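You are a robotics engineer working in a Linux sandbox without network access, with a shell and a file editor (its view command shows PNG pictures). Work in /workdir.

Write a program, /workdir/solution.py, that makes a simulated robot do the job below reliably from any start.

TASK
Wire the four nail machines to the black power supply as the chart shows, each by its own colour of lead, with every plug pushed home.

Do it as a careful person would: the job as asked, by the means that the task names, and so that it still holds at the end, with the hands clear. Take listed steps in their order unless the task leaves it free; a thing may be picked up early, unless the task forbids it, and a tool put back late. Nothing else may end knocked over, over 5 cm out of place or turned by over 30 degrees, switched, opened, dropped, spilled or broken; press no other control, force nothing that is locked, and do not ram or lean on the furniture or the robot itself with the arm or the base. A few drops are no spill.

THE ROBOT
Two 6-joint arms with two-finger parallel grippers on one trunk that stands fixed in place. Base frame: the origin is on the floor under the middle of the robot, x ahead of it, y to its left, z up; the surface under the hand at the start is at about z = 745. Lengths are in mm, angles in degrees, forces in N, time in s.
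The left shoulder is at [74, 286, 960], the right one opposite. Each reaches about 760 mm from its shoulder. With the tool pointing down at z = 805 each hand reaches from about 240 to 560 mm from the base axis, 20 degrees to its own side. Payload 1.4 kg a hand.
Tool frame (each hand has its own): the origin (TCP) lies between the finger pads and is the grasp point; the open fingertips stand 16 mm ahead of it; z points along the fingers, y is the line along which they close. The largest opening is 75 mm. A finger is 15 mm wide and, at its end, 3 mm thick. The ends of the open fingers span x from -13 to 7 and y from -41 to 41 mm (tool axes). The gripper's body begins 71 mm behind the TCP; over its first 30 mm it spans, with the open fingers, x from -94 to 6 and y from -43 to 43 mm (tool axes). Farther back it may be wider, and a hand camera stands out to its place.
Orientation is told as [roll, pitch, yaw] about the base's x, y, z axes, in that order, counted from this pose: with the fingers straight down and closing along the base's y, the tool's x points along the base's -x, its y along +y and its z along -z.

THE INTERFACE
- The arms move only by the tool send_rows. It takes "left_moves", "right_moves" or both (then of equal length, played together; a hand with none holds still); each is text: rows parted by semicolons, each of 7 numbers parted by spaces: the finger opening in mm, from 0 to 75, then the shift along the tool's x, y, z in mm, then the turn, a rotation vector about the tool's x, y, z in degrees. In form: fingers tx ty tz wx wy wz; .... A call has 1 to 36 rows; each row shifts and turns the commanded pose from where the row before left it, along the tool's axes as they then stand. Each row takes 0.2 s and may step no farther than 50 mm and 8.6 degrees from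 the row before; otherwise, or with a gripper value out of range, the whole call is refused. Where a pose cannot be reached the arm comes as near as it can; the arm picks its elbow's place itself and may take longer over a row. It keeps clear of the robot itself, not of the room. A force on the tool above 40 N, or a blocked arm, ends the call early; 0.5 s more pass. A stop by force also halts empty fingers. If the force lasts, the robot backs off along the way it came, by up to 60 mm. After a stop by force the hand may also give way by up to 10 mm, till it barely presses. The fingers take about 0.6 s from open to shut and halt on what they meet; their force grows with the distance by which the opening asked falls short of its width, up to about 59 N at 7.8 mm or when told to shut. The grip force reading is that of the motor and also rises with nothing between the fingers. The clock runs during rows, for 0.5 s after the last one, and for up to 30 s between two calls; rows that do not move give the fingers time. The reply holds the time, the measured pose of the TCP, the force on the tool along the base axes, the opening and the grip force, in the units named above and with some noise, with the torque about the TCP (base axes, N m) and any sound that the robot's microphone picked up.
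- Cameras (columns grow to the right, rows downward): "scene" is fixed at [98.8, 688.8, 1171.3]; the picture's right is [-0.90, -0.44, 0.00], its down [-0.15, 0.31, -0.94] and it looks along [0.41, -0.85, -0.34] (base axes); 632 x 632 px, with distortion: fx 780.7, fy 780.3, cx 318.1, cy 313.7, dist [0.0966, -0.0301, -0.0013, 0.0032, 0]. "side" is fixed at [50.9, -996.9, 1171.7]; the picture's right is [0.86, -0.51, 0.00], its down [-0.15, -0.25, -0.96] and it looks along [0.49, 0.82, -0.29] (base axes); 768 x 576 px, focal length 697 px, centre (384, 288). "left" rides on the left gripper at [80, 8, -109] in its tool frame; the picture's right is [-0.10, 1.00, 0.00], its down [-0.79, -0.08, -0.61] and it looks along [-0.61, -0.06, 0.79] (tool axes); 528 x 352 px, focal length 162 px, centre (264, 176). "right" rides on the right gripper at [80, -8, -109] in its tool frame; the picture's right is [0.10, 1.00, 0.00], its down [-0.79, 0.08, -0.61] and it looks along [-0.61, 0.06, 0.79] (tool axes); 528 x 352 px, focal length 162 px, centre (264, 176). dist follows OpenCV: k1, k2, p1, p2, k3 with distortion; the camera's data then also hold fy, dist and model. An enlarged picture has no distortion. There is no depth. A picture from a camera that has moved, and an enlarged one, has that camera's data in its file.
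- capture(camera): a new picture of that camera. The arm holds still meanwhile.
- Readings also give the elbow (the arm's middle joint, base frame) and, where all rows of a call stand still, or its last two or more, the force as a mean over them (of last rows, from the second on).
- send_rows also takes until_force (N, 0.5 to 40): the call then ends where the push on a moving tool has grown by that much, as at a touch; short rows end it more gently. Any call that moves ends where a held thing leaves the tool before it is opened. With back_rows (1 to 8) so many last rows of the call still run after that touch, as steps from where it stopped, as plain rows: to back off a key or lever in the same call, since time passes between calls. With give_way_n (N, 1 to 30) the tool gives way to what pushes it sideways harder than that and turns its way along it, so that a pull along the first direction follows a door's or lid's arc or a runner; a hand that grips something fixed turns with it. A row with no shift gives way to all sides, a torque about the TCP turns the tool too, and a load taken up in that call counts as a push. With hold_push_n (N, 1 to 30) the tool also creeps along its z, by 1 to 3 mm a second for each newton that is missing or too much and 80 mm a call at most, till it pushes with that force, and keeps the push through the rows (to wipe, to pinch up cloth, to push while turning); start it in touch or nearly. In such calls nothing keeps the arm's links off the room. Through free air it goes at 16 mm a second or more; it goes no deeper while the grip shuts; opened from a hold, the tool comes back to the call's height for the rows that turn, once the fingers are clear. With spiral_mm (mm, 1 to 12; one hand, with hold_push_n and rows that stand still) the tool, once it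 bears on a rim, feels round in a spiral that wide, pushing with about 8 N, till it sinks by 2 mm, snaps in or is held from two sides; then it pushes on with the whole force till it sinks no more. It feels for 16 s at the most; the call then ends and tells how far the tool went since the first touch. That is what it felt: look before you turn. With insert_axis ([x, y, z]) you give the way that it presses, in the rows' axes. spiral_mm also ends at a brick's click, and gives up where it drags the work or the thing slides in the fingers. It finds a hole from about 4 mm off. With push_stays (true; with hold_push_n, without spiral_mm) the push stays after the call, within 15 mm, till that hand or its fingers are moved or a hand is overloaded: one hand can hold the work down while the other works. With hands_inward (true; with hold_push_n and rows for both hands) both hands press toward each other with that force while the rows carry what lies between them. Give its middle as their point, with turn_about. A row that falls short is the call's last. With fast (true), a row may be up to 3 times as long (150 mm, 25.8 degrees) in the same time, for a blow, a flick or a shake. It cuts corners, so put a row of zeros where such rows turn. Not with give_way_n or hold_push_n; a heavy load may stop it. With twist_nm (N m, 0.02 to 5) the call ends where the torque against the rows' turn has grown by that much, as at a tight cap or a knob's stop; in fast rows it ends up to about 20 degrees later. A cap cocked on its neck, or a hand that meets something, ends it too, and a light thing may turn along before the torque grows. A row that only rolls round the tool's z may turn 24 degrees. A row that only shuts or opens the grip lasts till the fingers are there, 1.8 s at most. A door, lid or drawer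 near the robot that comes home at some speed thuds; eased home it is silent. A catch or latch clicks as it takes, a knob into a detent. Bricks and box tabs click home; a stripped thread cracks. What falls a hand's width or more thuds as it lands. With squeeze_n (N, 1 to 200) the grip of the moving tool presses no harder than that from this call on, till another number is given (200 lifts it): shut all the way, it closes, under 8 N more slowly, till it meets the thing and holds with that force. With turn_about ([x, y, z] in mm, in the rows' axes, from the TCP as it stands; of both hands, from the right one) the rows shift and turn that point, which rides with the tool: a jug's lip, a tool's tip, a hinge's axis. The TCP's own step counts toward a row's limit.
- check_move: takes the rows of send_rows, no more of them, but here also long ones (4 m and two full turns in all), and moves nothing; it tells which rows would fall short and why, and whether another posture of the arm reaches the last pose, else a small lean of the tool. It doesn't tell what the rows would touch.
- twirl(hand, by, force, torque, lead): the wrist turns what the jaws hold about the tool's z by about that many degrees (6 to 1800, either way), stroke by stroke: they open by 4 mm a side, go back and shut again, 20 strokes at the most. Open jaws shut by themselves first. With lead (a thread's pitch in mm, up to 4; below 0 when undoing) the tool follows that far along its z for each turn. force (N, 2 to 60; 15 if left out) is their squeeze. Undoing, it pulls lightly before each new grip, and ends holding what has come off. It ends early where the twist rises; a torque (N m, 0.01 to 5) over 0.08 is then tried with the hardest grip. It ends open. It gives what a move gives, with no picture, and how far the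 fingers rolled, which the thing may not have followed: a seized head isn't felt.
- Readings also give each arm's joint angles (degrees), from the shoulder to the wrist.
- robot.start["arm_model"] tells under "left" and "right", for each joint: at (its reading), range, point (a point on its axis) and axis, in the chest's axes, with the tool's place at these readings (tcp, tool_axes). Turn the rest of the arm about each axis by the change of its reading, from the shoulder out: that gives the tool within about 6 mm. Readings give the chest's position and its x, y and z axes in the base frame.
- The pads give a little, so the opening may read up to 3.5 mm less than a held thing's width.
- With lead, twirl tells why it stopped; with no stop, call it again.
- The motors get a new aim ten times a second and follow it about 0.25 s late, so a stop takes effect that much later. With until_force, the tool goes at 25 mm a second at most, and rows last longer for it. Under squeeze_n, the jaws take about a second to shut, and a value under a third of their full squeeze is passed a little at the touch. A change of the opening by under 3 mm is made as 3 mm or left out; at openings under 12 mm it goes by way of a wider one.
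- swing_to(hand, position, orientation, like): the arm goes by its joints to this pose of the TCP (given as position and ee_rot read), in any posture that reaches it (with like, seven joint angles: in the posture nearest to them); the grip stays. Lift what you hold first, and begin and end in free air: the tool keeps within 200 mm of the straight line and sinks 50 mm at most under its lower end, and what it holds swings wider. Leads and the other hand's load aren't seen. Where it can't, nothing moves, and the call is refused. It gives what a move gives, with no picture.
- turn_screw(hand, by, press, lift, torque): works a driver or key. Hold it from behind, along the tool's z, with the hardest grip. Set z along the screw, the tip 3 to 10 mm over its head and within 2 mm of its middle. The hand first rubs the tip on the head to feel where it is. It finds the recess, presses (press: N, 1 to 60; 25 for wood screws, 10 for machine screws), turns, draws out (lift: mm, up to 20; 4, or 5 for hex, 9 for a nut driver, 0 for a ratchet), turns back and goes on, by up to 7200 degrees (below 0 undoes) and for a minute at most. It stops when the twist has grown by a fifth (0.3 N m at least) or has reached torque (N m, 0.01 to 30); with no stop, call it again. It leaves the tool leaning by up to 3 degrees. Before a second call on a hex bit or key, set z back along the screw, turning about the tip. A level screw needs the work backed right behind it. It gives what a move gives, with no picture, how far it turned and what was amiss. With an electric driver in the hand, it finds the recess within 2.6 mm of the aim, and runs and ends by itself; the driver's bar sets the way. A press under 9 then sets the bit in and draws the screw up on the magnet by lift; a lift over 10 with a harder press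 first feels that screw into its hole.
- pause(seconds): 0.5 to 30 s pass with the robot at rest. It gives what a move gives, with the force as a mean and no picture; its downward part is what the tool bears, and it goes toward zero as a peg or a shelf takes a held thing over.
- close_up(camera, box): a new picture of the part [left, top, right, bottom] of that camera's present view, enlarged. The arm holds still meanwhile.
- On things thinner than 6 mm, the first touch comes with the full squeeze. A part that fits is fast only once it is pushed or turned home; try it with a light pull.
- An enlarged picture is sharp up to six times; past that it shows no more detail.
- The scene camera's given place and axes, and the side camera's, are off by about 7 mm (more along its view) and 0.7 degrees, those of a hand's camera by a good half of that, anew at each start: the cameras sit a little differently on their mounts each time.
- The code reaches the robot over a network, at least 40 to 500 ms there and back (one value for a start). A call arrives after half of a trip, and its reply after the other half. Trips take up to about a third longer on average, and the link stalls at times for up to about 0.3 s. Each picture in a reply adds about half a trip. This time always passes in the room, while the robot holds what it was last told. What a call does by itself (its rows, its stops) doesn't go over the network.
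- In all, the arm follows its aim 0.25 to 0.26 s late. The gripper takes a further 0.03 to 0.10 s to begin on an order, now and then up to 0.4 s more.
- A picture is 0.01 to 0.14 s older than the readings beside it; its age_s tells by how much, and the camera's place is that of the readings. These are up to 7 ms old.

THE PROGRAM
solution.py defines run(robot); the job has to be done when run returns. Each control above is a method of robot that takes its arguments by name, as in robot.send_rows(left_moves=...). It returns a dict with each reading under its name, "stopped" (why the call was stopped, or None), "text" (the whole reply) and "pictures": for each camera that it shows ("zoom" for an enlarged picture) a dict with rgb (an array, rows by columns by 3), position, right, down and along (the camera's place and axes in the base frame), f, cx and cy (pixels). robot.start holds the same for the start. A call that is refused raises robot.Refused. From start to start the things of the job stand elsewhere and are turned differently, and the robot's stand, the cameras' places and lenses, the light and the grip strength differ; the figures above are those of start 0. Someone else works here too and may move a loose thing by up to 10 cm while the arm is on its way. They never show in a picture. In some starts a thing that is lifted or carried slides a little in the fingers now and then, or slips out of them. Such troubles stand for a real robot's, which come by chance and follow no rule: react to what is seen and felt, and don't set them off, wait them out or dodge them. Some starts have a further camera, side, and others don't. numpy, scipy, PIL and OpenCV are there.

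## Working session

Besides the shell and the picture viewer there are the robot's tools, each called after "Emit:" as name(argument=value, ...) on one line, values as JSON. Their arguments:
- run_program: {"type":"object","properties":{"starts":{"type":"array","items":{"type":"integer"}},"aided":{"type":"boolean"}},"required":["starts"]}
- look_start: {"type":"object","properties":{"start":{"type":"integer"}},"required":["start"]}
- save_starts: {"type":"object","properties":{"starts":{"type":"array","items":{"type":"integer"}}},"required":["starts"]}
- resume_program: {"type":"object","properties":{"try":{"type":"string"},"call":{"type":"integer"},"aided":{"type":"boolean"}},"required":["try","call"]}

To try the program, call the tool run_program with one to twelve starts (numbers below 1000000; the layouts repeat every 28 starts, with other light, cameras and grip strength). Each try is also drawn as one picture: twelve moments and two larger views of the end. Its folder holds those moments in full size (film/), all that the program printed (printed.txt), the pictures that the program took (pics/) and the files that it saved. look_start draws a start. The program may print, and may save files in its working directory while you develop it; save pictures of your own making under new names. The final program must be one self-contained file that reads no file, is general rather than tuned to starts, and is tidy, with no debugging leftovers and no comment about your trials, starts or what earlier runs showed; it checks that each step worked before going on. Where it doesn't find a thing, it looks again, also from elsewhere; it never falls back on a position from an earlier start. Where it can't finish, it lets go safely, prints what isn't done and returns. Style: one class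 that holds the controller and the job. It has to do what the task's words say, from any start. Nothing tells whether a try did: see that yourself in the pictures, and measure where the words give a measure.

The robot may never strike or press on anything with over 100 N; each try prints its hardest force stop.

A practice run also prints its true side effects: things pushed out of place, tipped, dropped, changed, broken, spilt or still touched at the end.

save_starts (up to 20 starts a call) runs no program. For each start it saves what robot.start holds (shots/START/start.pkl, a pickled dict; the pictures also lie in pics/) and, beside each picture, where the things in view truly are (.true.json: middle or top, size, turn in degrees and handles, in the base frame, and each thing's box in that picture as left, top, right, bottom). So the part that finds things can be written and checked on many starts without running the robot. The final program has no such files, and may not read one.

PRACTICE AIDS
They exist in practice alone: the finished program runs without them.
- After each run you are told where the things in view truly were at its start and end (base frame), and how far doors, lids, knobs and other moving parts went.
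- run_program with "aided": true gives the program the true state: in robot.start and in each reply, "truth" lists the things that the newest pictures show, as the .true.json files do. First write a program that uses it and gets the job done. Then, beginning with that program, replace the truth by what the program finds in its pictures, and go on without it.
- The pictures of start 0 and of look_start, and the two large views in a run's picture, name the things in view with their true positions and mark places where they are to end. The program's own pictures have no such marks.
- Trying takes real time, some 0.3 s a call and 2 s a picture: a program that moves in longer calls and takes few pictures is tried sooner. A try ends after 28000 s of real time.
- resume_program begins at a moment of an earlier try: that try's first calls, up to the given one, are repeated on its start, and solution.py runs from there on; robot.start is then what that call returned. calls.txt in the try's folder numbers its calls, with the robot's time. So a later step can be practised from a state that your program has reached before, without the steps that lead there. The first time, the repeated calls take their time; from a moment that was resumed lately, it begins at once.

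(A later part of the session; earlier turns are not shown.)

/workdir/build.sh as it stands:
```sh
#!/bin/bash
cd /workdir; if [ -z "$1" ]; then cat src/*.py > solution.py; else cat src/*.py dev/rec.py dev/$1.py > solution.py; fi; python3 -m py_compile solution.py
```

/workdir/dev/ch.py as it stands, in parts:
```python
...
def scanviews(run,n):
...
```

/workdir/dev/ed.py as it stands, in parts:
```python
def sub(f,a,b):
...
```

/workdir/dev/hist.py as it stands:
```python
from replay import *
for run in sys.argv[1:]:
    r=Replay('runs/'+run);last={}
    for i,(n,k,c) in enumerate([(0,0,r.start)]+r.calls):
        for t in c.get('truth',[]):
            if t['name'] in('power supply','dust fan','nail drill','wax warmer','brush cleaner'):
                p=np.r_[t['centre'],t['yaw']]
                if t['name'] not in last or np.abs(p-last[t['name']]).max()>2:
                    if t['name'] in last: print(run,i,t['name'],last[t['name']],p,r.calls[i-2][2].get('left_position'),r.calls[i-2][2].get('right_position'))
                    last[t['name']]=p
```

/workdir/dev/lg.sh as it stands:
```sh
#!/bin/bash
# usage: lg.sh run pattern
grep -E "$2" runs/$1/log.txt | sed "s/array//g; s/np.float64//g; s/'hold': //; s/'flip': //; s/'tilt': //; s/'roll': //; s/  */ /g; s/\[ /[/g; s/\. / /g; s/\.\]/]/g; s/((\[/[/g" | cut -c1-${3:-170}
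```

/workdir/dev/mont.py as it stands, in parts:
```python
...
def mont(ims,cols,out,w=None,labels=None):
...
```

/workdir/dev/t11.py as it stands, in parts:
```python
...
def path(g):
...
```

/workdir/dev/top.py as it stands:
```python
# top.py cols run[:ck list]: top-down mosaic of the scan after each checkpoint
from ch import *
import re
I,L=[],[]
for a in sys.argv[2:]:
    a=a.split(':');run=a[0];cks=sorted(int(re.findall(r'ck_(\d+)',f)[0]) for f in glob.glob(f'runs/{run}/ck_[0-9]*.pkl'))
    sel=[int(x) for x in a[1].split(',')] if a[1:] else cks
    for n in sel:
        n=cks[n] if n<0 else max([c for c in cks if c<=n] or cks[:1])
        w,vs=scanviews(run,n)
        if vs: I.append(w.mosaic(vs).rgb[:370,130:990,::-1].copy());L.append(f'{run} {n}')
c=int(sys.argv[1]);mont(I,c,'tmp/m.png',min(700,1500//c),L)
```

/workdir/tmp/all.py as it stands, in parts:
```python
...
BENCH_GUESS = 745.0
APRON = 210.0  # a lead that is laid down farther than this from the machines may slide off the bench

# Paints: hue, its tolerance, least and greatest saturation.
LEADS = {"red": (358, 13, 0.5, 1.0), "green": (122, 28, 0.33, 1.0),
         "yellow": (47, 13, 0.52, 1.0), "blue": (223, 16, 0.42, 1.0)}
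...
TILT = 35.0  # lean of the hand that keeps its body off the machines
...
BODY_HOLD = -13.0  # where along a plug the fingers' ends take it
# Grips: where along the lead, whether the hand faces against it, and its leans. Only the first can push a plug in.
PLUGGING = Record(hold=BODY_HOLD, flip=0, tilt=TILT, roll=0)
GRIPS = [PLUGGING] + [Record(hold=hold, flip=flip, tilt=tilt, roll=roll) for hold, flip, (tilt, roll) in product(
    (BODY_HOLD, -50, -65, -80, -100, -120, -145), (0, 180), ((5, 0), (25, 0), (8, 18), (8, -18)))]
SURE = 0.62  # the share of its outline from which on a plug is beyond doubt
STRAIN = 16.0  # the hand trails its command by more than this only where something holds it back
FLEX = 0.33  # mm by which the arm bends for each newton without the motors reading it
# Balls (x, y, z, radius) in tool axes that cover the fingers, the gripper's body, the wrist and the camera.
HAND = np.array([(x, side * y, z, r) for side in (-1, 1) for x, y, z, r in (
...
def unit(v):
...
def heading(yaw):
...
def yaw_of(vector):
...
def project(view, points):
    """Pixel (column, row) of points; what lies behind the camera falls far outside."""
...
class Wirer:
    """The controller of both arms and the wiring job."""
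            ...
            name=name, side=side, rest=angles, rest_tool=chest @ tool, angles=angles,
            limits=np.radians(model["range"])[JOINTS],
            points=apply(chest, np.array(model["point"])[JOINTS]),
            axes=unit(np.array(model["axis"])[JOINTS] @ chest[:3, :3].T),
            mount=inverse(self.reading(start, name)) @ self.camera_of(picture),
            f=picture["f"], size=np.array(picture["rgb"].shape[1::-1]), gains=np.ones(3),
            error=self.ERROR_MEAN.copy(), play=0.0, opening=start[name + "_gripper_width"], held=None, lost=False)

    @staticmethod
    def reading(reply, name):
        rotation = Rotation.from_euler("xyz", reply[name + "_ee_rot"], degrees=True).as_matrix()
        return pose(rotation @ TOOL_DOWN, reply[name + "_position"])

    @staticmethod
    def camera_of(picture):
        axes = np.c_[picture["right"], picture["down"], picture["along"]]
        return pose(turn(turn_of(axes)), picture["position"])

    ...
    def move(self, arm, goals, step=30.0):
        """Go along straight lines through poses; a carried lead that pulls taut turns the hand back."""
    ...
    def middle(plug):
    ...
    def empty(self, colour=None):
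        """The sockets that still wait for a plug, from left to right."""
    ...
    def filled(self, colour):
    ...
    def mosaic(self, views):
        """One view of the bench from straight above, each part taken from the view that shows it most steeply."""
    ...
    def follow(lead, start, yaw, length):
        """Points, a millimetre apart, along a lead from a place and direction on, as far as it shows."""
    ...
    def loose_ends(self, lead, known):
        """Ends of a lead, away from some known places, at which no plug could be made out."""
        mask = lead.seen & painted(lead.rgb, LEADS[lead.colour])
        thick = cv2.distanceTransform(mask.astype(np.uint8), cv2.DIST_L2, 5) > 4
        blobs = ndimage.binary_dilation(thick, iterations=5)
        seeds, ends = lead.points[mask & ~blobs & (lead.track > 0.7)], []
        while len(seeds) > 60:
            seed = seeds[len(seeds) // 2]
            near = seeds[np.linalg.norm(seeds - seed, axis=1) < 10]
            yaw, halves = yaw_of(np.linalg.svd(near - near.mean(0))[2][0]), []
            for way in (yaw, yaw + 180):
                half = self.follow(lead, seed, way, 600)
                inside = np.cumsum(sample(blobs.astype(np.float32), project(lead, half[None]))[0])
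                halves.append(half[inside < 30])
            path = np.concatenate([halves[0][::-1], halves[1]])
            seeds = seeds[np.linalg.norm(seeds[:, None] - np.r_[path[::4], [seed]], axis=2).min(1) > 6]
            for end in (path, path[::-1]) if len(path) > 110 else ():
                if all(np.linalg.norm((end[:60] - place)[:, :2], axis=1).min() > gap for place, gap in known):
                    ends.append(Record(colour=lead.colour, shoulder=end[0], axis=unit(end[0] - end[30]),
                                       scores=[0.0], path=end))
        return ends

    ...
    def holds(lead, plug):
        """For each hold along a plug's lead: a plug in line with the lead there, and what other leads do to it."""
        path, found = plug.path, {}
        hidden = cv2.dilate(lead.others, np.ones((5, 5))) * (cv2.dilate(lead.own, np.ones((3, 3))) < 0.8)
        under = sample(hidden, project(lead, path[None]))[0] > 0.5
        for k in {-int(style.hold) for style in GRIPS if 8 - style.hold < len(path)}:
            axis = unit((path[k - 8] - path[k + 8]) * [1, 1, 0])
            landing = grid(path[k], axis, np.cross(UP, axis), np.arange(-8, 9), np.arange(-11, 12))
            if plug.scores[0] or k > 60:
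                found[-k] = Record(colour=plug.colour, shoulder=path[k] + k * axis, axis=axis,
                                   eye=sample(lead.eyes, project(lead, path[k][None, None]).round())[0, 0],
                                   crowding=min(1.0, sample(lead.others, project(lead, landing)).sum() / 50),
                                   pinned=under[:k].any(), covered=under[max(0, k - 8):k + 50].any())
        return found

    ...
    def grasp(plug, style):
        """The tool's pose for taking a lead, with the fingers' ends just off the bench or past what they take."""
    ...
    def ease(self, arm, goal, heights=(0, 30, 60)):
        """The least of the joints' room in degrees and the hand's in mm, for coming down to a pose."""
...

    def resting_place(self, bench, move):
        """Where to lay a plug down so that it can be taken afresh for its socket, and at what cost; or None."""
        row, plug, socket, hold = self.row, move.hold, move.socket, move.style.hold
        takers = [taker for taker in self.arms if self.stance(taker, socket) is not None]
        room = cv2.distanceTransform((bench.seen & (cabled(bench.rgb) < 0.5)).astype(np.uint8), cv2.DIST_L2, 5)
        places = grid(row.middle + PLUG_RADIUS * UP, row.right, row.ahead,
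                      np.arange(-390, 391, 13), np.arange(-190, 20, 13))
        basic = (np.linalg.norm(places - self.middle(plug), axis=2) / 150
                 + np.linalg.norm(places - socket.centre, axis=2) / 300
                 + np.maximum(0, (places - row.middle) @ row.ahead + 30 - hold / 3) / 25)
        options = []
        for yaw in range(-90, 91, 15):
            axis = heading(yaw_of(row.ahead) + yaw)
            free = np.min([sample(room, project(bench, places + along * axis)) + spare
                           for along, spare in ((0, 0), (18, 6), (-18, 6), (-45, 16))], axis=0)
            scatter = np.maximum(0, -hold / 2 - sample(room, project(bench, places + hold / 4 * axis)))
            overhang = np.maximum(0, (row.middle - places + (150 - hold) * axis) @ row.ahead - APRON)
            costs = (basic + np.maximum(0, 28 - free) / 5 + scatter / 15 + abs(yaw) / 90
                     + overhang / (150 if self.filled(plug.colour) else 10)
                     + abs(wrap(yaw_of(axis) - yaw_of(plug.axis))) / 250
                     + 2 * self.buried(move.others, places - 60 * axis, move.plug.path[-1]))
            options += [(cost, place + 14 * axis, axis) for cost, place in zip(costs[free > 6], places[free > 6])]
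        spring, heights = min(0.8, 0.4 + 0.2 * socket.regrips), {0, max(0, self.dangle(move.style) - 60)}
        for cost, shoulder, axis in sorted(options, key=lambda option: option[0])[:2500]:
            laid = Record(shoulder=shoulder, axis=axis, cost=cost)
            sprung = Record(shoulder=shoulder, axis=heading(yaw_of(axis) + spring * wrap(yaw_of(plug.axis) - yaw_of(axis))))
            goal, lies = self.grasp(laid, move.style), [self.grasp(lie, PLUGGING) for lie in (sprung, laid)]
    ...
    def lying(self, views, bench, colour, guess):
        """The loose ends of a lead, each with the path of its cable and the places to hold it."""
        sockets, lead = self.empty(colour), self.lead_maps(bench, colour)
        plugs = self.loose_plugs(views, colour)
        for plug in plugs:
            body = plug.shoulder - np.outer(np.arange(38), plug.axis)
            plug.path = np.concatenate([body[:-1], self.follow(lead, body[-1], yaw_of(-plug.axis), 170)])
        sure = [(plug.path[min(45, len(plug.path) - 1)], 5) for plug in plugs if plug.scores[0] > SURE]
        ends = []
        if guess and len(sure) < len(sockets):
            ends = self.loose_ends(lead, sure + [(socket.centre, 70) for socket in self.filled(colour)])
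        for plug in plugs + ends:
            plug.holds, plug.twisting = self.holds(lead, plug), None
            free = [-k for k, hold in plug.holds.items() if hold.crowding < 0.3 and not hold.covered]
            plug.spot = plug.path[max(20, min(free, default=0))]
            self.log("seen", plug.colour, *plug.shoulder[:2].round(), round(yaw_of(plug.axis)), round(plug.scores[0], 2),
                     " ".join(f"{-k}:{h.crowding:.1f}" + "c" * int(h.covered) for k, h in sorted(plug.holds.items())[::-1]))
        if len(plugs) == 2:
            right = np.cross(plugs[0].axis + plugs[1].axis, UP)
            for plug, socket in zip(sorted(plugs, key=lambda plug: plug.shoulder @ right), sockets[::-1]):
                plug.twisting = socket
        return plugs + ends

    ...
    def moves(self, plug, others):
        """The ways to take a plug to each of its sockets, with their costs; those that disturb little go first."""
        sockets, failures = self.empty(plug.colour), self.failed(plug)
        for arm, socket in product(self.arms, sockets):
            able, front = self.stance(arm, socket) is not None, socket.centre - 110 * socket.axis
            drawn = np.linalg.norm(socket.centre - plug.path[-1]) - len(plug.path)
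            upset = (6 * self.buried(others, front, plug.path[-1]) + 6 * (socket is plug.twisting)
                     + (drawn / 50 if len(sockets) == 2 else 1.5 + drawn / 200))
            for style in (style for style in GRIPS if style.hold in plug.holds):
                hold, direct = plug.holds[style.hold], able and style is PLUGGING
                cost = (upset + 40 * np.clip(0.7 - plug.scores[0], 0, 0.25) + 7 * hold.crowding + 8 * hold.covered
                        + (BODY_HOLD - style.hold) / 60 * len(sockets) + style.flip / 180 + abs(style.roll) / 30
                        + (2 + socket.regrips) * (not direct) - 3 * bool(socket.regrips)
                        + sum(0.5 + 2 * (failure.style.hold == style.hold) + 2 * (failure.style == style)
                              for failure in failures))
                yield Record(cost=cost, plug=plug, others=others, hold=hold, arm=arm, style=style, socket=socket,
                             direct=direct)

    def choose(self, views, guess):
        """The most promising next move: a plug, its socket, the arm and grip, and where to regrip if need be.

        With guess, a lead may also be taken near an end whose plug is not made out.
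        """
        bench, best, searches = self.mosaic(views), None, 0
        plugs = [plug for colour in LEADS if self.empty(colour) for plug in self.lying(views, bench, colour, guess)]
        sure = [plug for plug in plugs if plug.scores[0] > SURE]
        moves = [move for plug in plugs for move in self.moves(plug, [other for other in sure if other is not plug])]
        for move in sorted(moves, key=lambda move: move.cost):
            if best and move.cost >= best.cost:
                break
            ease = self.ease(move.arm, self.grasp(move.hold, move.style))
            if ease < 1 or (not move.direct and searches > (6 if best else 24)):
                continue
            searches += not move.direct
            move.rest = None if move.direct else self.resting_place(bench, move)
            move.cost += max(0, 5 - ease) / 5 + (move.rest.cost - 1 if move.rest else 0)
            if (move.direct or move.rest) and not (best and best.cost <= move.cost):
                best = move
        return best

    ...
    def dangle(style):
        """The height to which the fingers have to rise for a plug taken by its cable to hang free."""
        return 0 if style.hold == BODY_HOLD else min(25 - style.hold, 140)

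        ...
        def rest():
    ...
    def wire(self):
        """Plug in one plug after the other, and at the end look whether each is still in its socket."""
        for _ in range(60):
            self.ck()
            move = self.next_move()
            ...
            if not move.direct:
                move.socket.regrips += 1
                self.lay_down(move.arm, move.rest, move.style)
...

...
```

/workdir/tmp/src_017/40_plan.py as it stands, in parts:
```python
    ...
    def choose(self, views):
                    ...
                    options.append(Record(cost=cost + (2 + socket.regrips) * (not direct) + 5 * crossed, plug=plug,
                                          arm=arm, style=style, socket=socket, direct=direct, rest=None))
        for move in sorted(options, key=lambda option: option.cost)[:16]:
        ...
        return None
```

View /workdir/tmp/m.png

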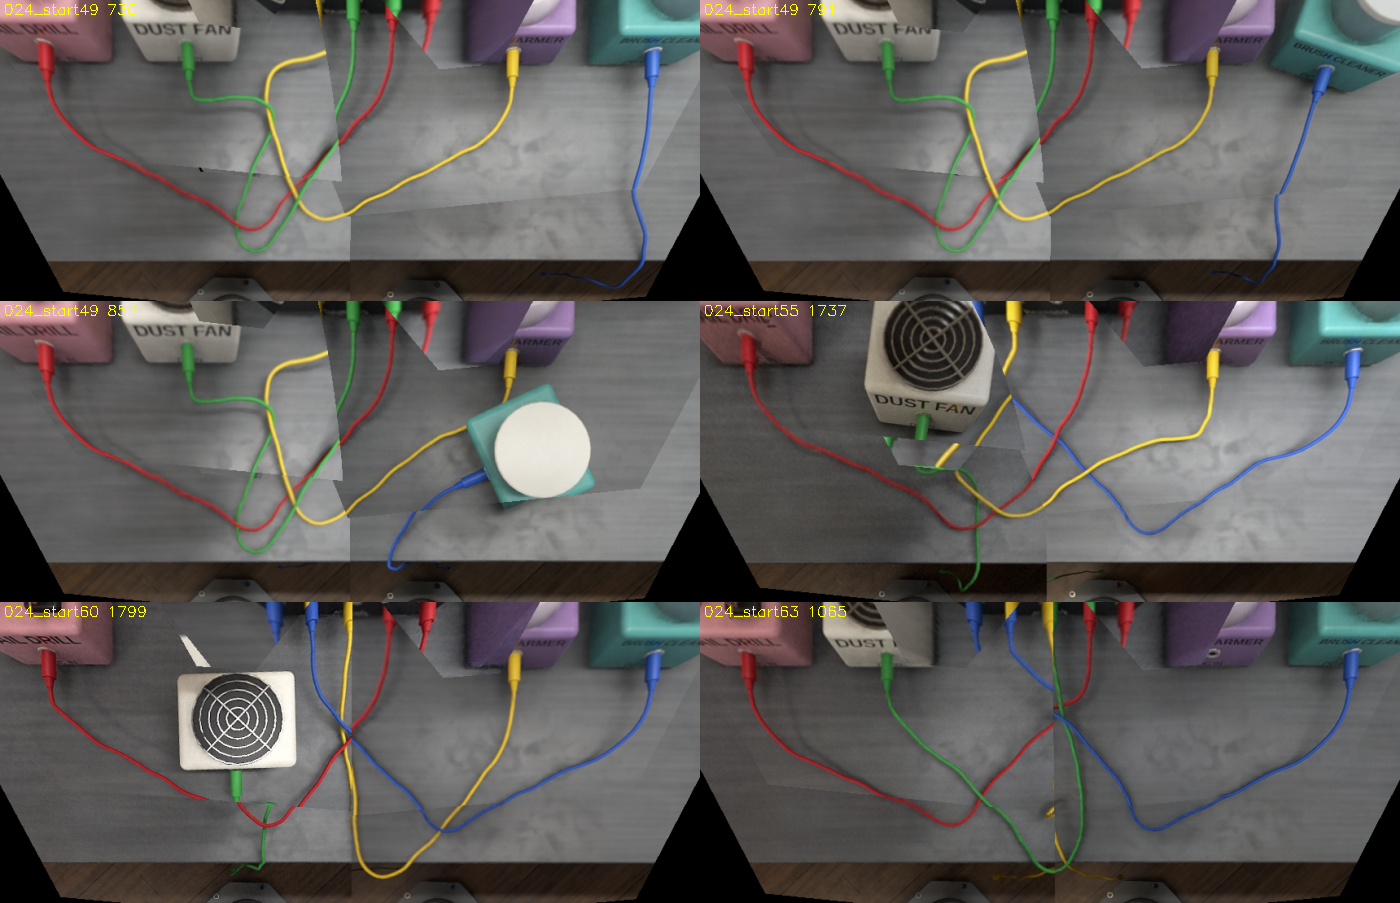

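```bash
cd /workdir && export OMP_NUM_THREADS=1 OPENBLAS_NUM_THREADS=1 && dev/lg.sh 024_start51 "MOVE yellow|DROPPED|STRAIN|AGAIN|SHIFT" 130 | tail -16; echo; dev/lg.sh 024_start41 "MOVE yellow|DROPPED|STRAIN|AGAIN|SHIFT" 130 | tail -8;  tail -12 runs/024_start41/log.txt | cut -c1-150; echo; grep -lE "seen .* 0\.0 [0-9]" runs/0{16,17,18,19,20,21,22,23}_*/log.txt | tr '\n' ' '
```

```text
912 MOVE yellow [363 77 5] wax warmer left {-65, 0, 5, 0} 18.9 [372., -55., 6]), -57)
968 MOVE yellow [363 -30 6] wax warmer left {-50, 0, 25, 0} 5.4 [406., -142., 6]), -42)
1019 MOVE yellow [401 -148 5] wax warmer left {-13.0, 0, 35.0, 0} -1.7 None
1037 MOVE yellow [401 -148 5] wax warmer left {-13.0, 0, 35.0, 0} 2.8 None
1055 MOVE yellow [401 -149 5] wax warmer left {-50, 0, 25, 0} 4.8 [396., -194., 6]), -42)
1101 MOVE yellow [383 -184 5] wax warmer left {-13.0, 0, 35.0, 0} -2.3 None
1115 MOVE yellow [383 -184 5] wax warmer left {-13.0, 0, 35.0, 0} 2.2 None
1129 MOVE yellow [383 -184 5] wax warmer left {-50, 0, 25, 0} 5.5 [352., -160., 6]), -57)
1176 MOVE yellow [352 -159 4] wax warmer left {-13.0, 0, 35.0, 0} -1.8 None
1232 MOVE yellow [454 103 5] outlet 2 left {-50, 0, 25, 0} 12.4 [399., 17., 6]), -27)
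1272 MOVE yellow [453 96 5] outlet 2 left {-13.0, 0, 35.0, 0} 6.9 None
1286 MOVE yellow [455 96 5] outlet 2 right {-145, 0, 5, 0} 9.1 [286., 239., 6]), 78)
1311 STRAIN [-19.22 2.37 11.96]
1323 MOVE yellow [361 89 6] outlet 2 right {-80, 0, 5, 0} 5.9 [315., 189., 6]), 78)
1358 STRAIN [-7.69 17.4 2.01]
1380 MOVE yellow [424 92 5] outlet 2 left {-13.0, 0, 35.0, 0} -1.1 None

201 SHIFTED brush cleaner [-60.06 -34.89 -0 ]
234 DROPPED [357.44 -320.26 73.42]
259 AGAIN brush cleaner [59.63 34.96 0.34] 0.017099666668514146
297 DROPPED [428.01 -423.84 36.02]
324 AGAIN brush cleaner [0.12 0.13 0.13] 0.0060250395478931296
508 MOVE yellow [460 -21 4] outlet 2 left {-13.0, 0, 5, 0} 8.7 [385., -22., 6]), -60)
522 MOVE yellow [416 -12 4] outlet 2 left {-13.0, 0, 35.0, 0} 9.7 None
638 MOVE yellow [457 -19 5] wax warmer left {-65, 0, 8, 18} 7.9 [444., 29., 6]), 0)
746 pick [429.87  75.05   2.92] 56.0 -1.0 [0.98 0.99]
754   width 10.5 [-0.38  0.54 -0.76] [-1.12  0.54 -1.41]
759   lifted 0.0
759 SLID
778   inspect [-9.3   0.3  19.46] [-0.81 -0.    0.59] [0.73] [(0.82, array([ 0.  , -0.04, -0.19]))]
792   touch [-8.64 -0.15 -0.85] [11.21  1.22  1.98]
797   press 14 True [ 0.4 -0.1  3.3  6.3  9.6] [-0.38  0.73  0.36] 28.0
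CK 799 799
808 seen yellow 519.0 -12.0 -107 0.94 13:0.0 50:0.0 65:0.0 80:0.0 100:0.0 120:0.0 145:0.0
817 seen yellow 519.0 -12.0 -107 0.94 13:0.0 50:0.0 65:0.0 80:0.0 100:0.0 120:0.0 145:0.0
826 seen yellow 513.0 -10.0 -106 0.93 13:0.0 50:0.0 65:0.0 80:0.0 100:0.0 120:0.0 145:0.0
CK 827 827

runs/021_start19/log.txt 
```

```bash
cd /workdir && export OMP_NUM_THREADS=1 OPENBLAS_NUM_THREADS=1 && python3 dev/top.py 2 024_start51:1232,1286,1323,1380 024_start41:508,638,740,-1 2>&1 | tail -3; python3 dev/hist.py 024_start51 | cut -c1-150 | tail -8;  dev/lg.sh 024_start41 "MOVE" 130 | tail -6
```

```text
024_start51 347 brush cleaner [ 505. -365.  797.  -88.] [ 502. -365.  797.  -88.] [287.2, 423.5, 980.9] [435.6, -369.4, 798.4]
024_start51 352 brush cleaner [ 502. -365.  797.  -88.] [ 510. -365.  799.  -88.] [287.2, 423.5, 980.9] [437.2, -366.8, 799.1]
024_start51 357 brush cleaner [ 510. -365.  799.  -88.] [ 505. -365.  797.  -88.] [287.2, 423.5, 980.9] [451.9, -365.6, 802.2]
024_start51 1354 wax warmer [ 503. -215.  796.  -88.] [ 500. -212.  796.  -92.] [285.7, 423.7, 975.5] [342.3, 14.0, 914.6]
024_start51 1355 wax warmer [ 500. -212.  796.  -92.] [ 495. -209.  796.  -97.] [285.8, 423.7, 975.5] [338.6, 26.2, 904.4]
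024_start51 1356 wax warmer [ 495. -209.  796.  -97.] [ 490. -206.  796. -104.] [285.8, 423.7, 975.5] [334.0, 42.1, 894.0]
024_start51 1357 wax warmer [ 490. -206.  796. -104.] [ 486. -202.  796. -110.] [285.7, 423.7, 975.5] [330.4, 58.7, 887.8]
024_start51 1358 wax warmer [ 486. -202.  796. -110.] [ 482. -198.  796. -116.] [285.7, 423.7, 975.5] [325.7, 76.2, 878.7]
508 MOVE yellow [460 -21 4] outlet 2 left {-13.0, 0, 5, 0} 8.7 [385., -22., 6]), -60)
522 MOVE yellow [416 -12 4] outlet 2 left {-13.0, 0, 35.0, 0} 9.7 None
573 MOVE blue [297 -254 5] outlet 1 right {-13.0, 0, 35.0, 0} 12.3 None
638 MOVE yellow [457 -19 5] wax warmer left {-65, 0, 8, 18} 7.9 [444., 29., 6]), 0)
684 MOVE red [384 -78 5] nail drill right {-100, 0, 5, 0} 9.0 [427., 77., 6]), 45)
738 MOVE red [430 73 3] nail drill left {-13.0, 0, 35.0, 0} -0.5 None
```

View /workdir/tmp/m.png

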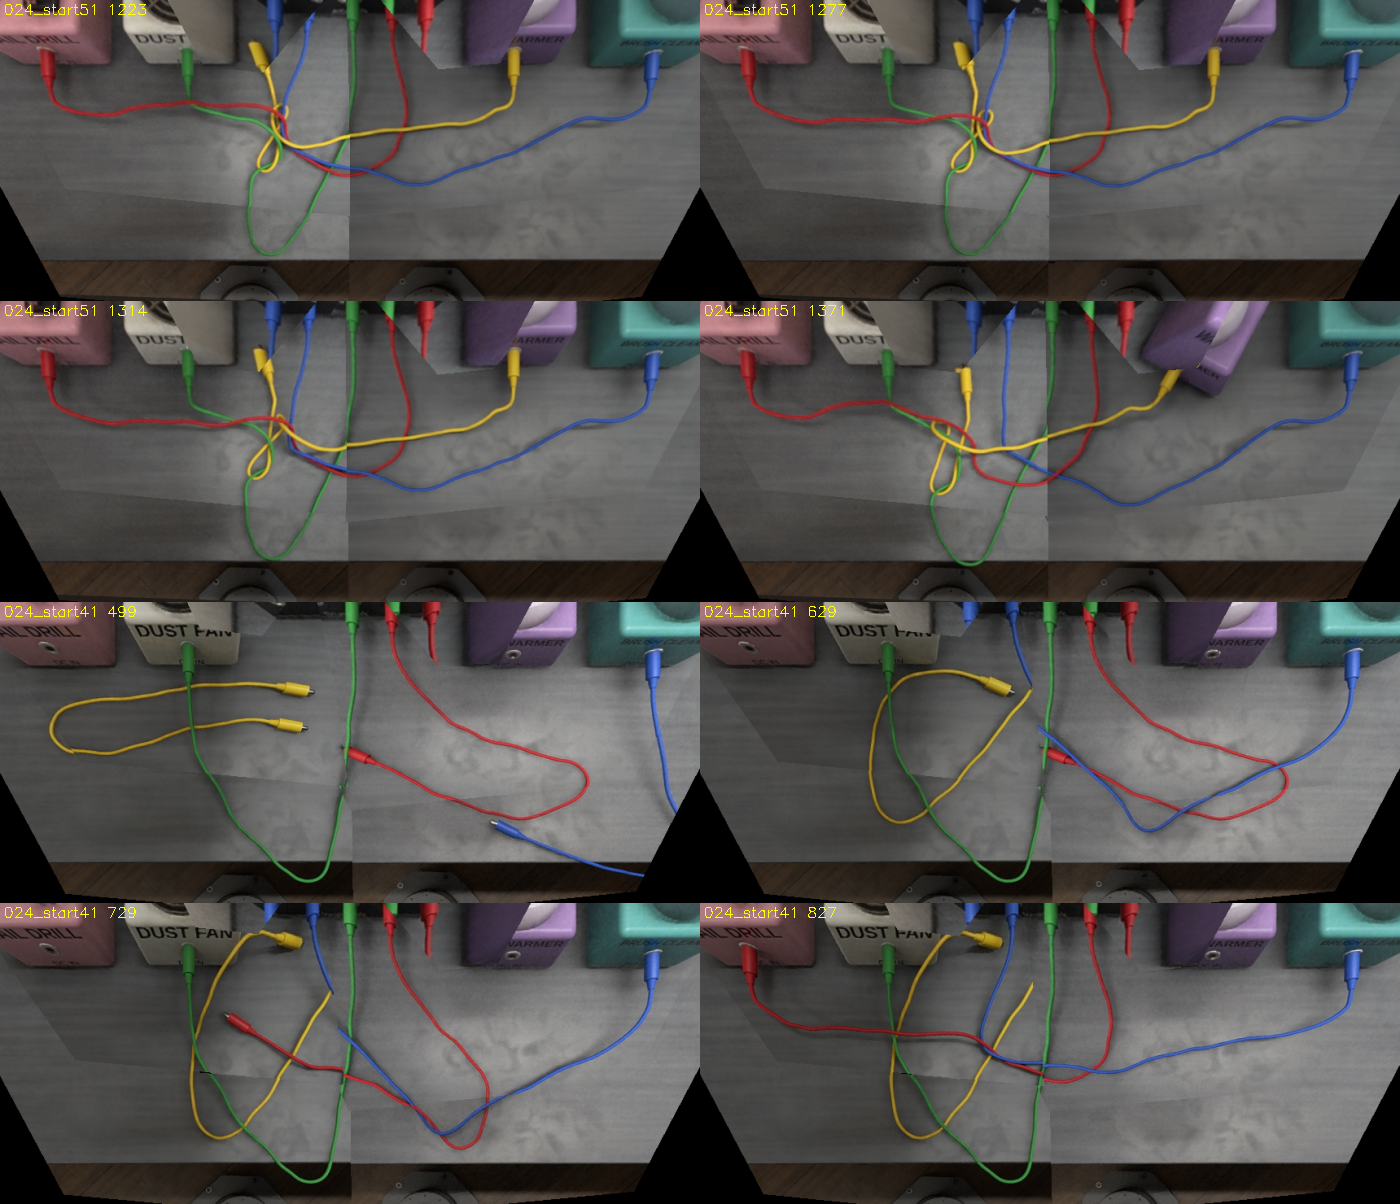

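```bash
cd /workdir && cp -r src tmp/src_024 && cat dev/ed.py && cat dev/opts.py | cut -c1-250 && cat > tmp/e.py <<'EOF'
import sys; sys.path.insert(0,'dev')
from ed import *
sub('00_head','''# Grips: where along the lead, whether the hand faces against it, and its leans. Only the first can push a plug in.
PLUGGING = Record(hold=BODY_HOLD, flip=0, tilt=TILT, roll=0)
GRIPS = [PLUGGING] + [Record(hold=hold, flip=flip, tilt=tilt, roll=roll) for hold, flip, (tilt, roll) in product(
    (BODY_HOLD, -50, -65, -80, -100, -120, -145), (0, 180), ((5, 0), (25, 0), (8, 18), (8, -18)))]
''','''# Grips: where along the lead, whether the hand faces against it, and its leans. Only the first can push a plug in.
# The others lift a plug to a better place, or haul it out over the bench by its cable.
PLUGGING = Record(hold=BODY_HOLD, flip=0, tilt=TILT, roll=0, haul=False)
GRIPS = [PLUGGING] + [
    Record(hold=hold, flip=flip, tilt=tilt, roll=roll, haul=haul)
    for haul, holds in ((False, (BODY_HOLD, -50, -65, -80, -100, -120, -145)), (True, range(-70, -300, -25)))
    for hold, flip, (tilt, roll) in product(holds, (0, 180), ((5, 0), (25, 0), (8, 18), (8, -18)))]
''')
sub('00_head','''may slide off the bench
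''','''may slide off the bench
TETHER = 500.0  # how far apart a lead's plugs may be without it pulling taut
''')
sub('40_plan','''                    ends.append(Record(colour=lead.colour, shoulder=end[0], axis=unit(end[0] - end[30]),
                                       scores=[0.0], path=end))''','''                    ends.append(Record(colour=lead.colour, shoulder=end[0], axis=unit(end[0] - end[30]),
                                       scores=[0.0], trail=end))''')
sub('40_plan','''    @staticmethod
    def holds(lead, plug):''','''    def holds(self, lead, plug):''')
sub('40_plan','path, found = plug.path, {}','path, found = plug.trail, {}')
sub('40_plan','''            if plug.scores[0] or k > 60:
''','''            if (plug.scores[0] and k < 150) or self.overhang(path[k]) < 10:
''')
sub('40_plan','''    def resting_place(self, bench, move):''','''    def overhang(self, places):
        """By how much places lie beyond the part of the bench that is safe for a lead."""
        return np.maximum(0, (self.row.middle - places) @ self.row.ahead - APRON)

    def span(self, colour, places):
        """How far places are from the socket that a lead is already in; 0 while it is in none."""
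        return sum(np.linalg.norm(places - socket.centre, axis=-1) for socket in self.filled(colour))

    def hauling_place(self, move):
        """Where to draw a cable so that its loose end follows and its other end is not pulled; or None."""
        hold, along = move.hold, move.style.hold
        spot = hold.shoulder + along * hold.axis
        slack = max(self.span(hold.colour, spot), (TETHER + along) * (move.plug.scores[0] > SURE))
        for way, bend in product((160, 130, 100, 70, 45), (30, -30, 0, 60, -60)):
            axis = heading(yaw_of(hold.axis) + bend)
            place = spot - way * axis
            laid = Record(shoulder=place - along * axis, axis=axis, cost=5 - way / 40)
            if (self.span(hold.colour, place) <= slack and not self.overhang(place)
                    and self.ease(move.arm, self.grasp(laid, move.style)) > 7):
                return laid
        return None

    def resting_place(self, bench, move):''')
sub('40_plan','''        basic = (np.linalg.norm(places - self.middle(plug), axis=2) / 150
                 + np.linalg.norm(places - socket.centre, axis=2) / 300
''','''        slack = max(self.span(plug.colour, place) for place in (self.middle(plug), socket.centre)) + 40
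        basic = (np.linalg.norm(places - self.middle(plug), axis=2) / 150
                 + np.linalg.norm(places - socket.centre, axis=2) / 300
                 + np.maximum(0, self.span(plug.colour, places) - slack) / 40
''')
sub('40_plan','''            overhang = np.maximum(0, (row.middle - places + (150 - hold) * axis) @ row.ahead - APRON)
''','')
sub('40_plan','''+ overhang / (150 if''','''+ self.overhang(places - (150 - hold) * axis) / (150 if''')
sub('40_plan','''            plug.path = np.concatenate([body[:-1], self.follow(lead, body[-1], yaw_of(-plug.axis), 170)])''','''            plug.trail = np.concatenate([body[:-1], self.follow(lead, body[-1], yaw_of(-plug.axis), 280)])''')
sub('40_plan','''            plug.holds, plug.twisting = self.holds(lead, plug), None
            free = [-k for k, hold in plug.holds.items() if hold.crowding < 0.3 and not hold.covered]''','''            plug.path, plug.holds, plug.twisting = plug.trail[:208], self.holds(lead, plug), None
            free = [-k for k, hold in plug.holds.items() if -k < 150 and hold.crowding < 0.3 and not hold.covered]''')
sub('40_plan','''sorted(plug.holds.items())[::-1]))''','''sorted(plug.holds.items())[::-1] if -k in (13, 50, 65, 80, 100, 120, 145)))''')
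sub('40_plan','''if style.hold in plug.holds):''','''if style.hold in plug.holds and (style.haul or plug.scores[0])):''')
sub('40_plan','''(2 + socket.regrips) * (not direct) - 3 * bool(socket.regrips)
''','''(2 + socket.regrips) * (not direct) - 3 * bool(socket.regrips) + 12 * style.haul
''')
sub('40_plan','''            ease = self.ease(move.arm, self.grasp(move.hold, move.style))
            if ease < 1 or (not move.direct and searches > (6 if best else 24)):
                continue
            searches += not move.direct
            move.rest = None if move.direct else self.resting_place(bench, move)
            move.cost''','''            ease = self.ease(move.arm, self.grasp(move.hold, move.style))
            if ease < 1:
                continue
            if move.style.haul:
                move.rest = self.hauling_place(move)
            elif not move.direct and searches <= (6 if best else 24):
                move.rest, searches = self.resting_place(bench, move), searches + 1
            move.cost''')
sub('40_plan','''                             direct=direct)''','''                             direct=direct, rest=None)''')
sub('50_act','return 0 if style.hold == BODY_HOLD else','return 0 if style.hold == BODY_HOLD or style.haul else')
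sub('50_act','move.socket.regrips += 1','move.socket.regrips += not move.style.haul')
EOF
python3 tmp/e.py && ./build.sh z
```

```text
def sub(f,a,b):
    f='/workdir/src/'+f+'.py';s=open(f).read();assert s.count(a)==1,(s.count(a),a);open(f,'w').write(s.replace(a,b))
def span(f,a,b,new):
    f='/workdir/src/'+f+'.py';s=open(f).read();i=s.index(a);j=s.index(b,i+1) if b else len(s);open(f,'w').write(s[:i]+new+s[j:])
# opts.py run ck [n]: the cheapest moves of a recorded scan
from ch import *
Wirer.log=lambda s,*a:None
run,n=sys.argv[1],int(sys.argv[2]);N=int(sys.argv[3]) if sys.argv[3:] else 14
w,vs=scanviews(run,n);bench=w.mosaic(vs)
plugs=[p for c in LEADS if w.empty(c) for p in w.lying(vs,bench,c,False)]
sure=[p for p in plugs if p.scores[0]>SURE]
moves=[m for p in plugs for m in w.moves(p,[o for o in sure if o is not p])]
k=0
for m in sorted(moves,key=lambda m:m.cost):
    e=w.ease(m.arm,w.grasp(m.hold,m.style))
    if e<1 and not (m.direct and e>-30): continue
    r=None if m.direct else w.resting_place(bench,m)
    print(m.plug.colour,m.plug.shoulder[:2].round(),round(yaw_of(m.plug.axis)),m.socket.name,m.arm.name,list(vars(m.style).values()),'cost',round(m.cost,1),'ease',round(e,1),'D' if m.direct else r and (r.shoulder[:2].round(),round(yaw_of(r.axis)),rou
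    k+=1
    if k>=N: break
```

```bash
cd /workdir && export OMP_NUM_THREADS=1 OPENBLAS_NUM_THREADS=1 && sed -n 1,25p dev/ch.py | cut -c1-220; for s in 55 56 60 63; do echo $s; dev/lg.sh 024_start$s "MOVE|HUNG|STRAIN|^CK" 100 | awk '/^CK/{ck=$2;next}{print ck": "$0}' | grep -vE "\{-13.0, 0, 35.0, 0\}" | head -7; done
```

```text
# ch.py run:ck,...  re-run choose on recorded scans and draw it
from replay import *
def scanviews(run,n):
    r=Replay('runs/'+run);w=Wirer.__new__(Wirer);w.__dict__,_=pickle.load(open(f'runs/{run}/ck_{n}.pkl','rb'));w.robot=r;r.i=n;vs=[]
    while len(vs)<4 and r.i<len(r.calls):
        nm,k,c=r.calls[r.i]
        if nm in('capture','close_up'): vs.append(w.look(w.arms[k['camera']=='right'],None if nm=='capture' else np.zeros(3),2))
        else: w.take(getattr(r,nm)())
    return w,vs
if __name__=='__main__':
  I,L=[],[]
  Wirer.log=lambda s,*a:None
  for a in sys.argv[1:]:
    run,sel=a.split(':')
    for n in sel.split(','):
        w,vs=scanviews(run,int(n));t=time.time();m=w.choose(vs,True);t=time.time()-t;b=w.mosaic(vs);im=b.rgb.copy()
        P=lambda p:tuple(project(b,p).round().astype(int).tolist())
        for i in w.inlets:
            for mv in {id(mv.hold):mv for mv in w.moves(vs,b,i,True)}.values():
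                    h,k=mv.hold,mv.style.hold
                    if not mv.plug.scores[0]: cv2.drawMarker(im,P(mv.plug.shoulder),(255,128,0))
                    cv2.circle(im,P(h.shoulder+k*h.axis),4,(0,0,0) if h.covered else (255,0,255) if h.crowding>.2 else (255,255,255),1)
        if m:
            print(run,n,round(t),m.plug.colour,m.socket.name,m.arm.name,list(vars(m.style).values()),round(m.cost,1))
            cv2.circle(im,P(m.hold.shoulder+m.style.hold*m.hold.axis),12,(0,255,255),2)
55
150: 197 HUNG green [230 -79.73 25 ]
255: 264 MOVE blue [389 -288 3] brush cleaner right {-13.0, 0, 5, 0} 5.5 [457., -313., 6]), 63)
352: 361 MOVE yellow [469 -17 3] outlet 2 left {-80, 0, 25, 0} 8.1 [470., -89., 6]), -57)
445: 454 MOVE yellow [470 -18 4] outlet 2 left {-65, 0, 25, 0} 9.4 [472., -73., 6]), -42)
445: 488 STRAIN [6.92 -12.39 9.07]
498: 507 MOVE red [439 -163 5] nail drill right {-50, 0, 5, 0} 7.2 [463., -64., 6]), 3)
666: 675 MOVE yellow [432 10 5] wax warmer left {-65, 0, 25, 0} 6.8 [439., -105., 6]), 3)
56
369: 412 HUNG yellow [215 -35.19 25 ]
640: 658 MOVE yellow [486 -71 3] wax warmer right {-65, 0, 5, 0} 15.2 [466., -158., 6]), 2)
640: 678 STRAIN [-28.68 11.91 10.01]
681: 699 MOVE yellow [259 -41 5] wax warmer right {-145, 0, 5, 0} 13.1 [430., -185., 6]), 77)
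681: 735 STRAIN [-8.23 -14.06 2.93]
747: 765 MOVE yellow [493 -68 3] wax warmer right {-100, 0, 5, 0} 13.5 [441., -17., 6]), 62)
779: 788 MOVE yellow [354 -179 7] wax warmer right {-80, 180, 5, 0} 10.3 [361., -423., 6]), -73)
60
208: 244 HUNG green [215 11.93 25 ]
586: 595 MOVE blue [286 -83 5] outlet 1 right {-65, 0, 5, 0} 6.8 [365., -59., 6]), 79)
752: 772 MOVE green [220 173 3] outlet 3 left {-65, 180, 5, 0} 17.1 [352., 136., 6]), 79)
752: 807 STRAIN [-9.56 -13.91 -0.46]
814: 832 MOVE green [229 141 3] outlet 3 right {-80, 0, 5, 0} 14.2 [378., 138., 6]), 79)
870: 879 MOVE green [498 132 7] outlet 3 left {-80, 0, 5, 0} 4.7 [441., 141., 6]), 4)
870: 901 STRAIN [0.82 -8.72 13.89]
63
372: 416 HUNG yellow [215 164.79 25 ]
585: 603 MOVE yellow [257 115 3] wax warmer right {-145, 0, 5, 0} 17.4 [436., -99., 6]), 77)
585: 634 STRAIN [-7.44 -10.53 10.1 ]
645: 663 MOVE yellow [262 113 3] wax warmer right {-65, 0, 5, 0} 21.8 [435., 79., 6]), 47)
701: 719 MOVE yellow [265 102 3] wax warmer right {-65, 0, 5, 0} 14.6 [362., 132., 6]), 77)
758: 776 MOVE yellow [266 93 3] wax warmer left {-145, 180, 25, 0} 21.6 [365., -21., 6]), 17)
758: 809 STRAIN [-19.59 -5.41 7.98]
```

```bash
cd /workdir && export OMP_NUM_THREADS=1 OPENBLAS_NUM_THREADS=1 && python3 - <<'EOF'
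s=open('dev/ch.py').read()
s=s[:s.index("if __name__")].replace("def scanviews(run,n):","def scanviews(run,n,N=4):").replace("len(vs)<4","len(vs)<N")
s+='''if __name__=='__main__':
  I,L=[],[]
  Wirer.log=lambda s,*a:None
  for a in sys.argv[2:]:
    run,sel=a.split(':')
    for n in sel.split(','):
        w,vs=scanviews(run,int(n),int(sys.argv[1]));t=time.time();m=w.choose(vs,True);t=time.time()-t;b=w.mosaic(vs);im=b.rgb.copy()
        P=lambda p:tuple(project(b,p).round().astype(int).tolist())
        for p in [p for c in LEADS if w.empty(c) for p in w.lying(vs,b,c,True)]:
            cv2.drawMarker(im,P(p.shoulder),(255,128,0) if not p.scores[0] else (255,255,255))
            for k,h in p.holds.items(): cv2.circle(im,P(h.shoulder+k*h.axis),3,(0,0,0) if h.covered else (255,0,255) if h.crowding>.2 else (255,255,255),1)
        if m:
            print(run,n,round(t),m.plug.colour,m.socket.name,m.arm.name,list(vars(m.style).values()),round(m.cost,1))
            cv2.circle(im,P(m.hold.shoulder+m.style.hold*m.hold.axis),12,(0,255,255),2)
            if m.rest: cv2.arrowedLine(im,P(m.rest.shoulder+m.style.hold*m.rest.axis),P(m.rest.shoulder),(0,255,255),2)
        else: print(run,n,None)
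        I.append(im[:400,130:990,::-1].copy());L.append(f'{run} {n}')
  mont(I,2,'tmp/m.png',700,L)
'''
open('dev/ch.py','w').write(s)
EOF
python3 dev/ch.py 8 024_start41:799 024_start49:730 024_start56:640,681 024_start60:752 024_start63:585 2>&1 | tail
```

```text
  File "/workdir/dev/ch.py", line 16, in <module>
    w,vs=scanviews(run,int(n),int(sys.argv[1]));t=time.time();m=w.choose(vs,True);t=time.time()-t;b=w.mosaic(vs);im=b.rgb.copy()
                                                                ~~~~~~~~^^^^^^^^^
  File "/workdir/tmp/all.py", line 1323, in choose
    plugs = [plug for colour in LEADS if self.empty(colour) for plug in self.lying(views, bench, colour, guess)]
                                                                        ~~~~~~~~~~^^^^^^^^^^^^^^^^^^^^^^^^^^^^^
  File "/workdir/tmp/all.py", line 1273, in lying
    sure = [(plug.path[min(45, len(plug.path) - 1)], 5) for plug in plugs if plug.scores[0] > SURE]
             ^^^^^^^^^
AttributeError: 'types.SimpleNamespace' object has no attribute 'path'
```

View /workdir/tmp/m.png

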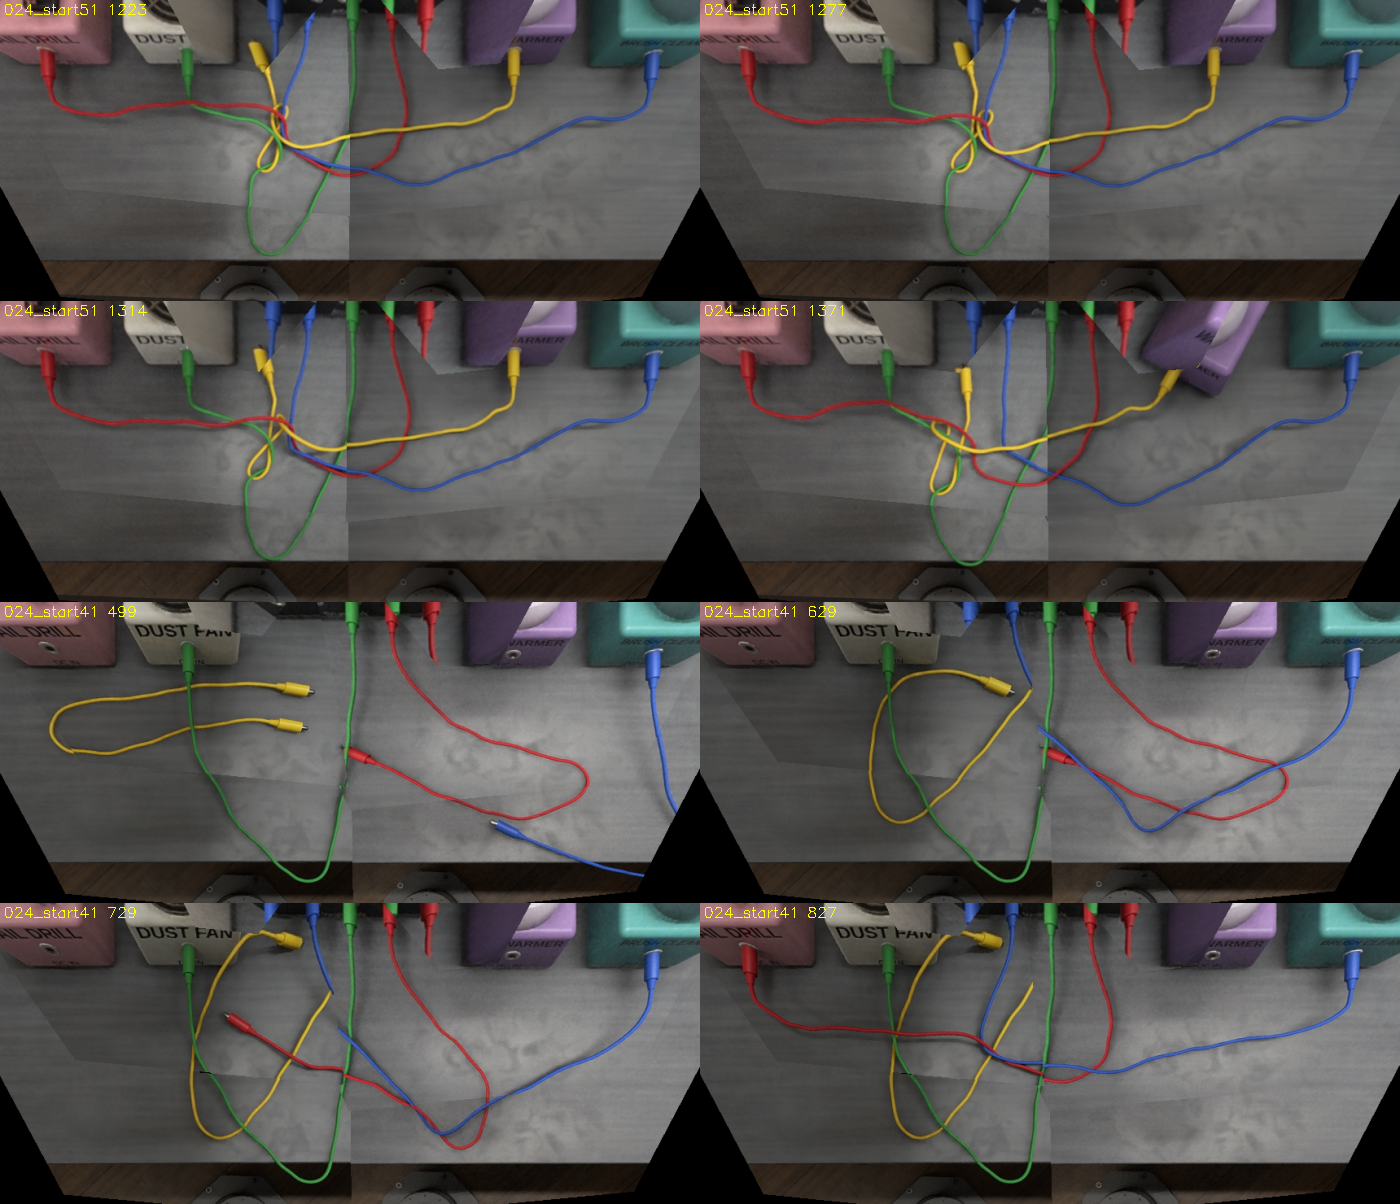

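```bash
cd /workdir && export OMP_NUM_THREADS=1 OPENBLAS_NUM_THREADS=1 && sed -i 's/sure = \[(plug.path\[min(45, len(plug.path) - 1)\], 5)/sure = [(plug.trail[:46][-1], 5)/' src/40_plan.py && python3 dev/ch.py 8 024_start41:799 024_start49:730 024_start56:640,681 024_start60:752 024_start63:585 2>&1 | tail | cut -c1-200
```

```text
024_start41 799 4 yellow wax warmer right [-270, 0, 25, 0, True] 19.5
024_start49 730 2 blue outlet 1 right [-70, 180, 5, 0, True] 28.6
024_start56 640 2 yellow wax warmer right [-145, 0, 5, 0, True] 28.4
024_start56 681 5 yellow wax warmer right [-145, 0, 5, 0, False] 13.1
024_start60 752 2 green outlet 3 left [-70, 180, 5, 0, True] 27.7
024_start63 585 2 yellow wax warmer right [-145, 0, 8, -18, True] 28.6
```

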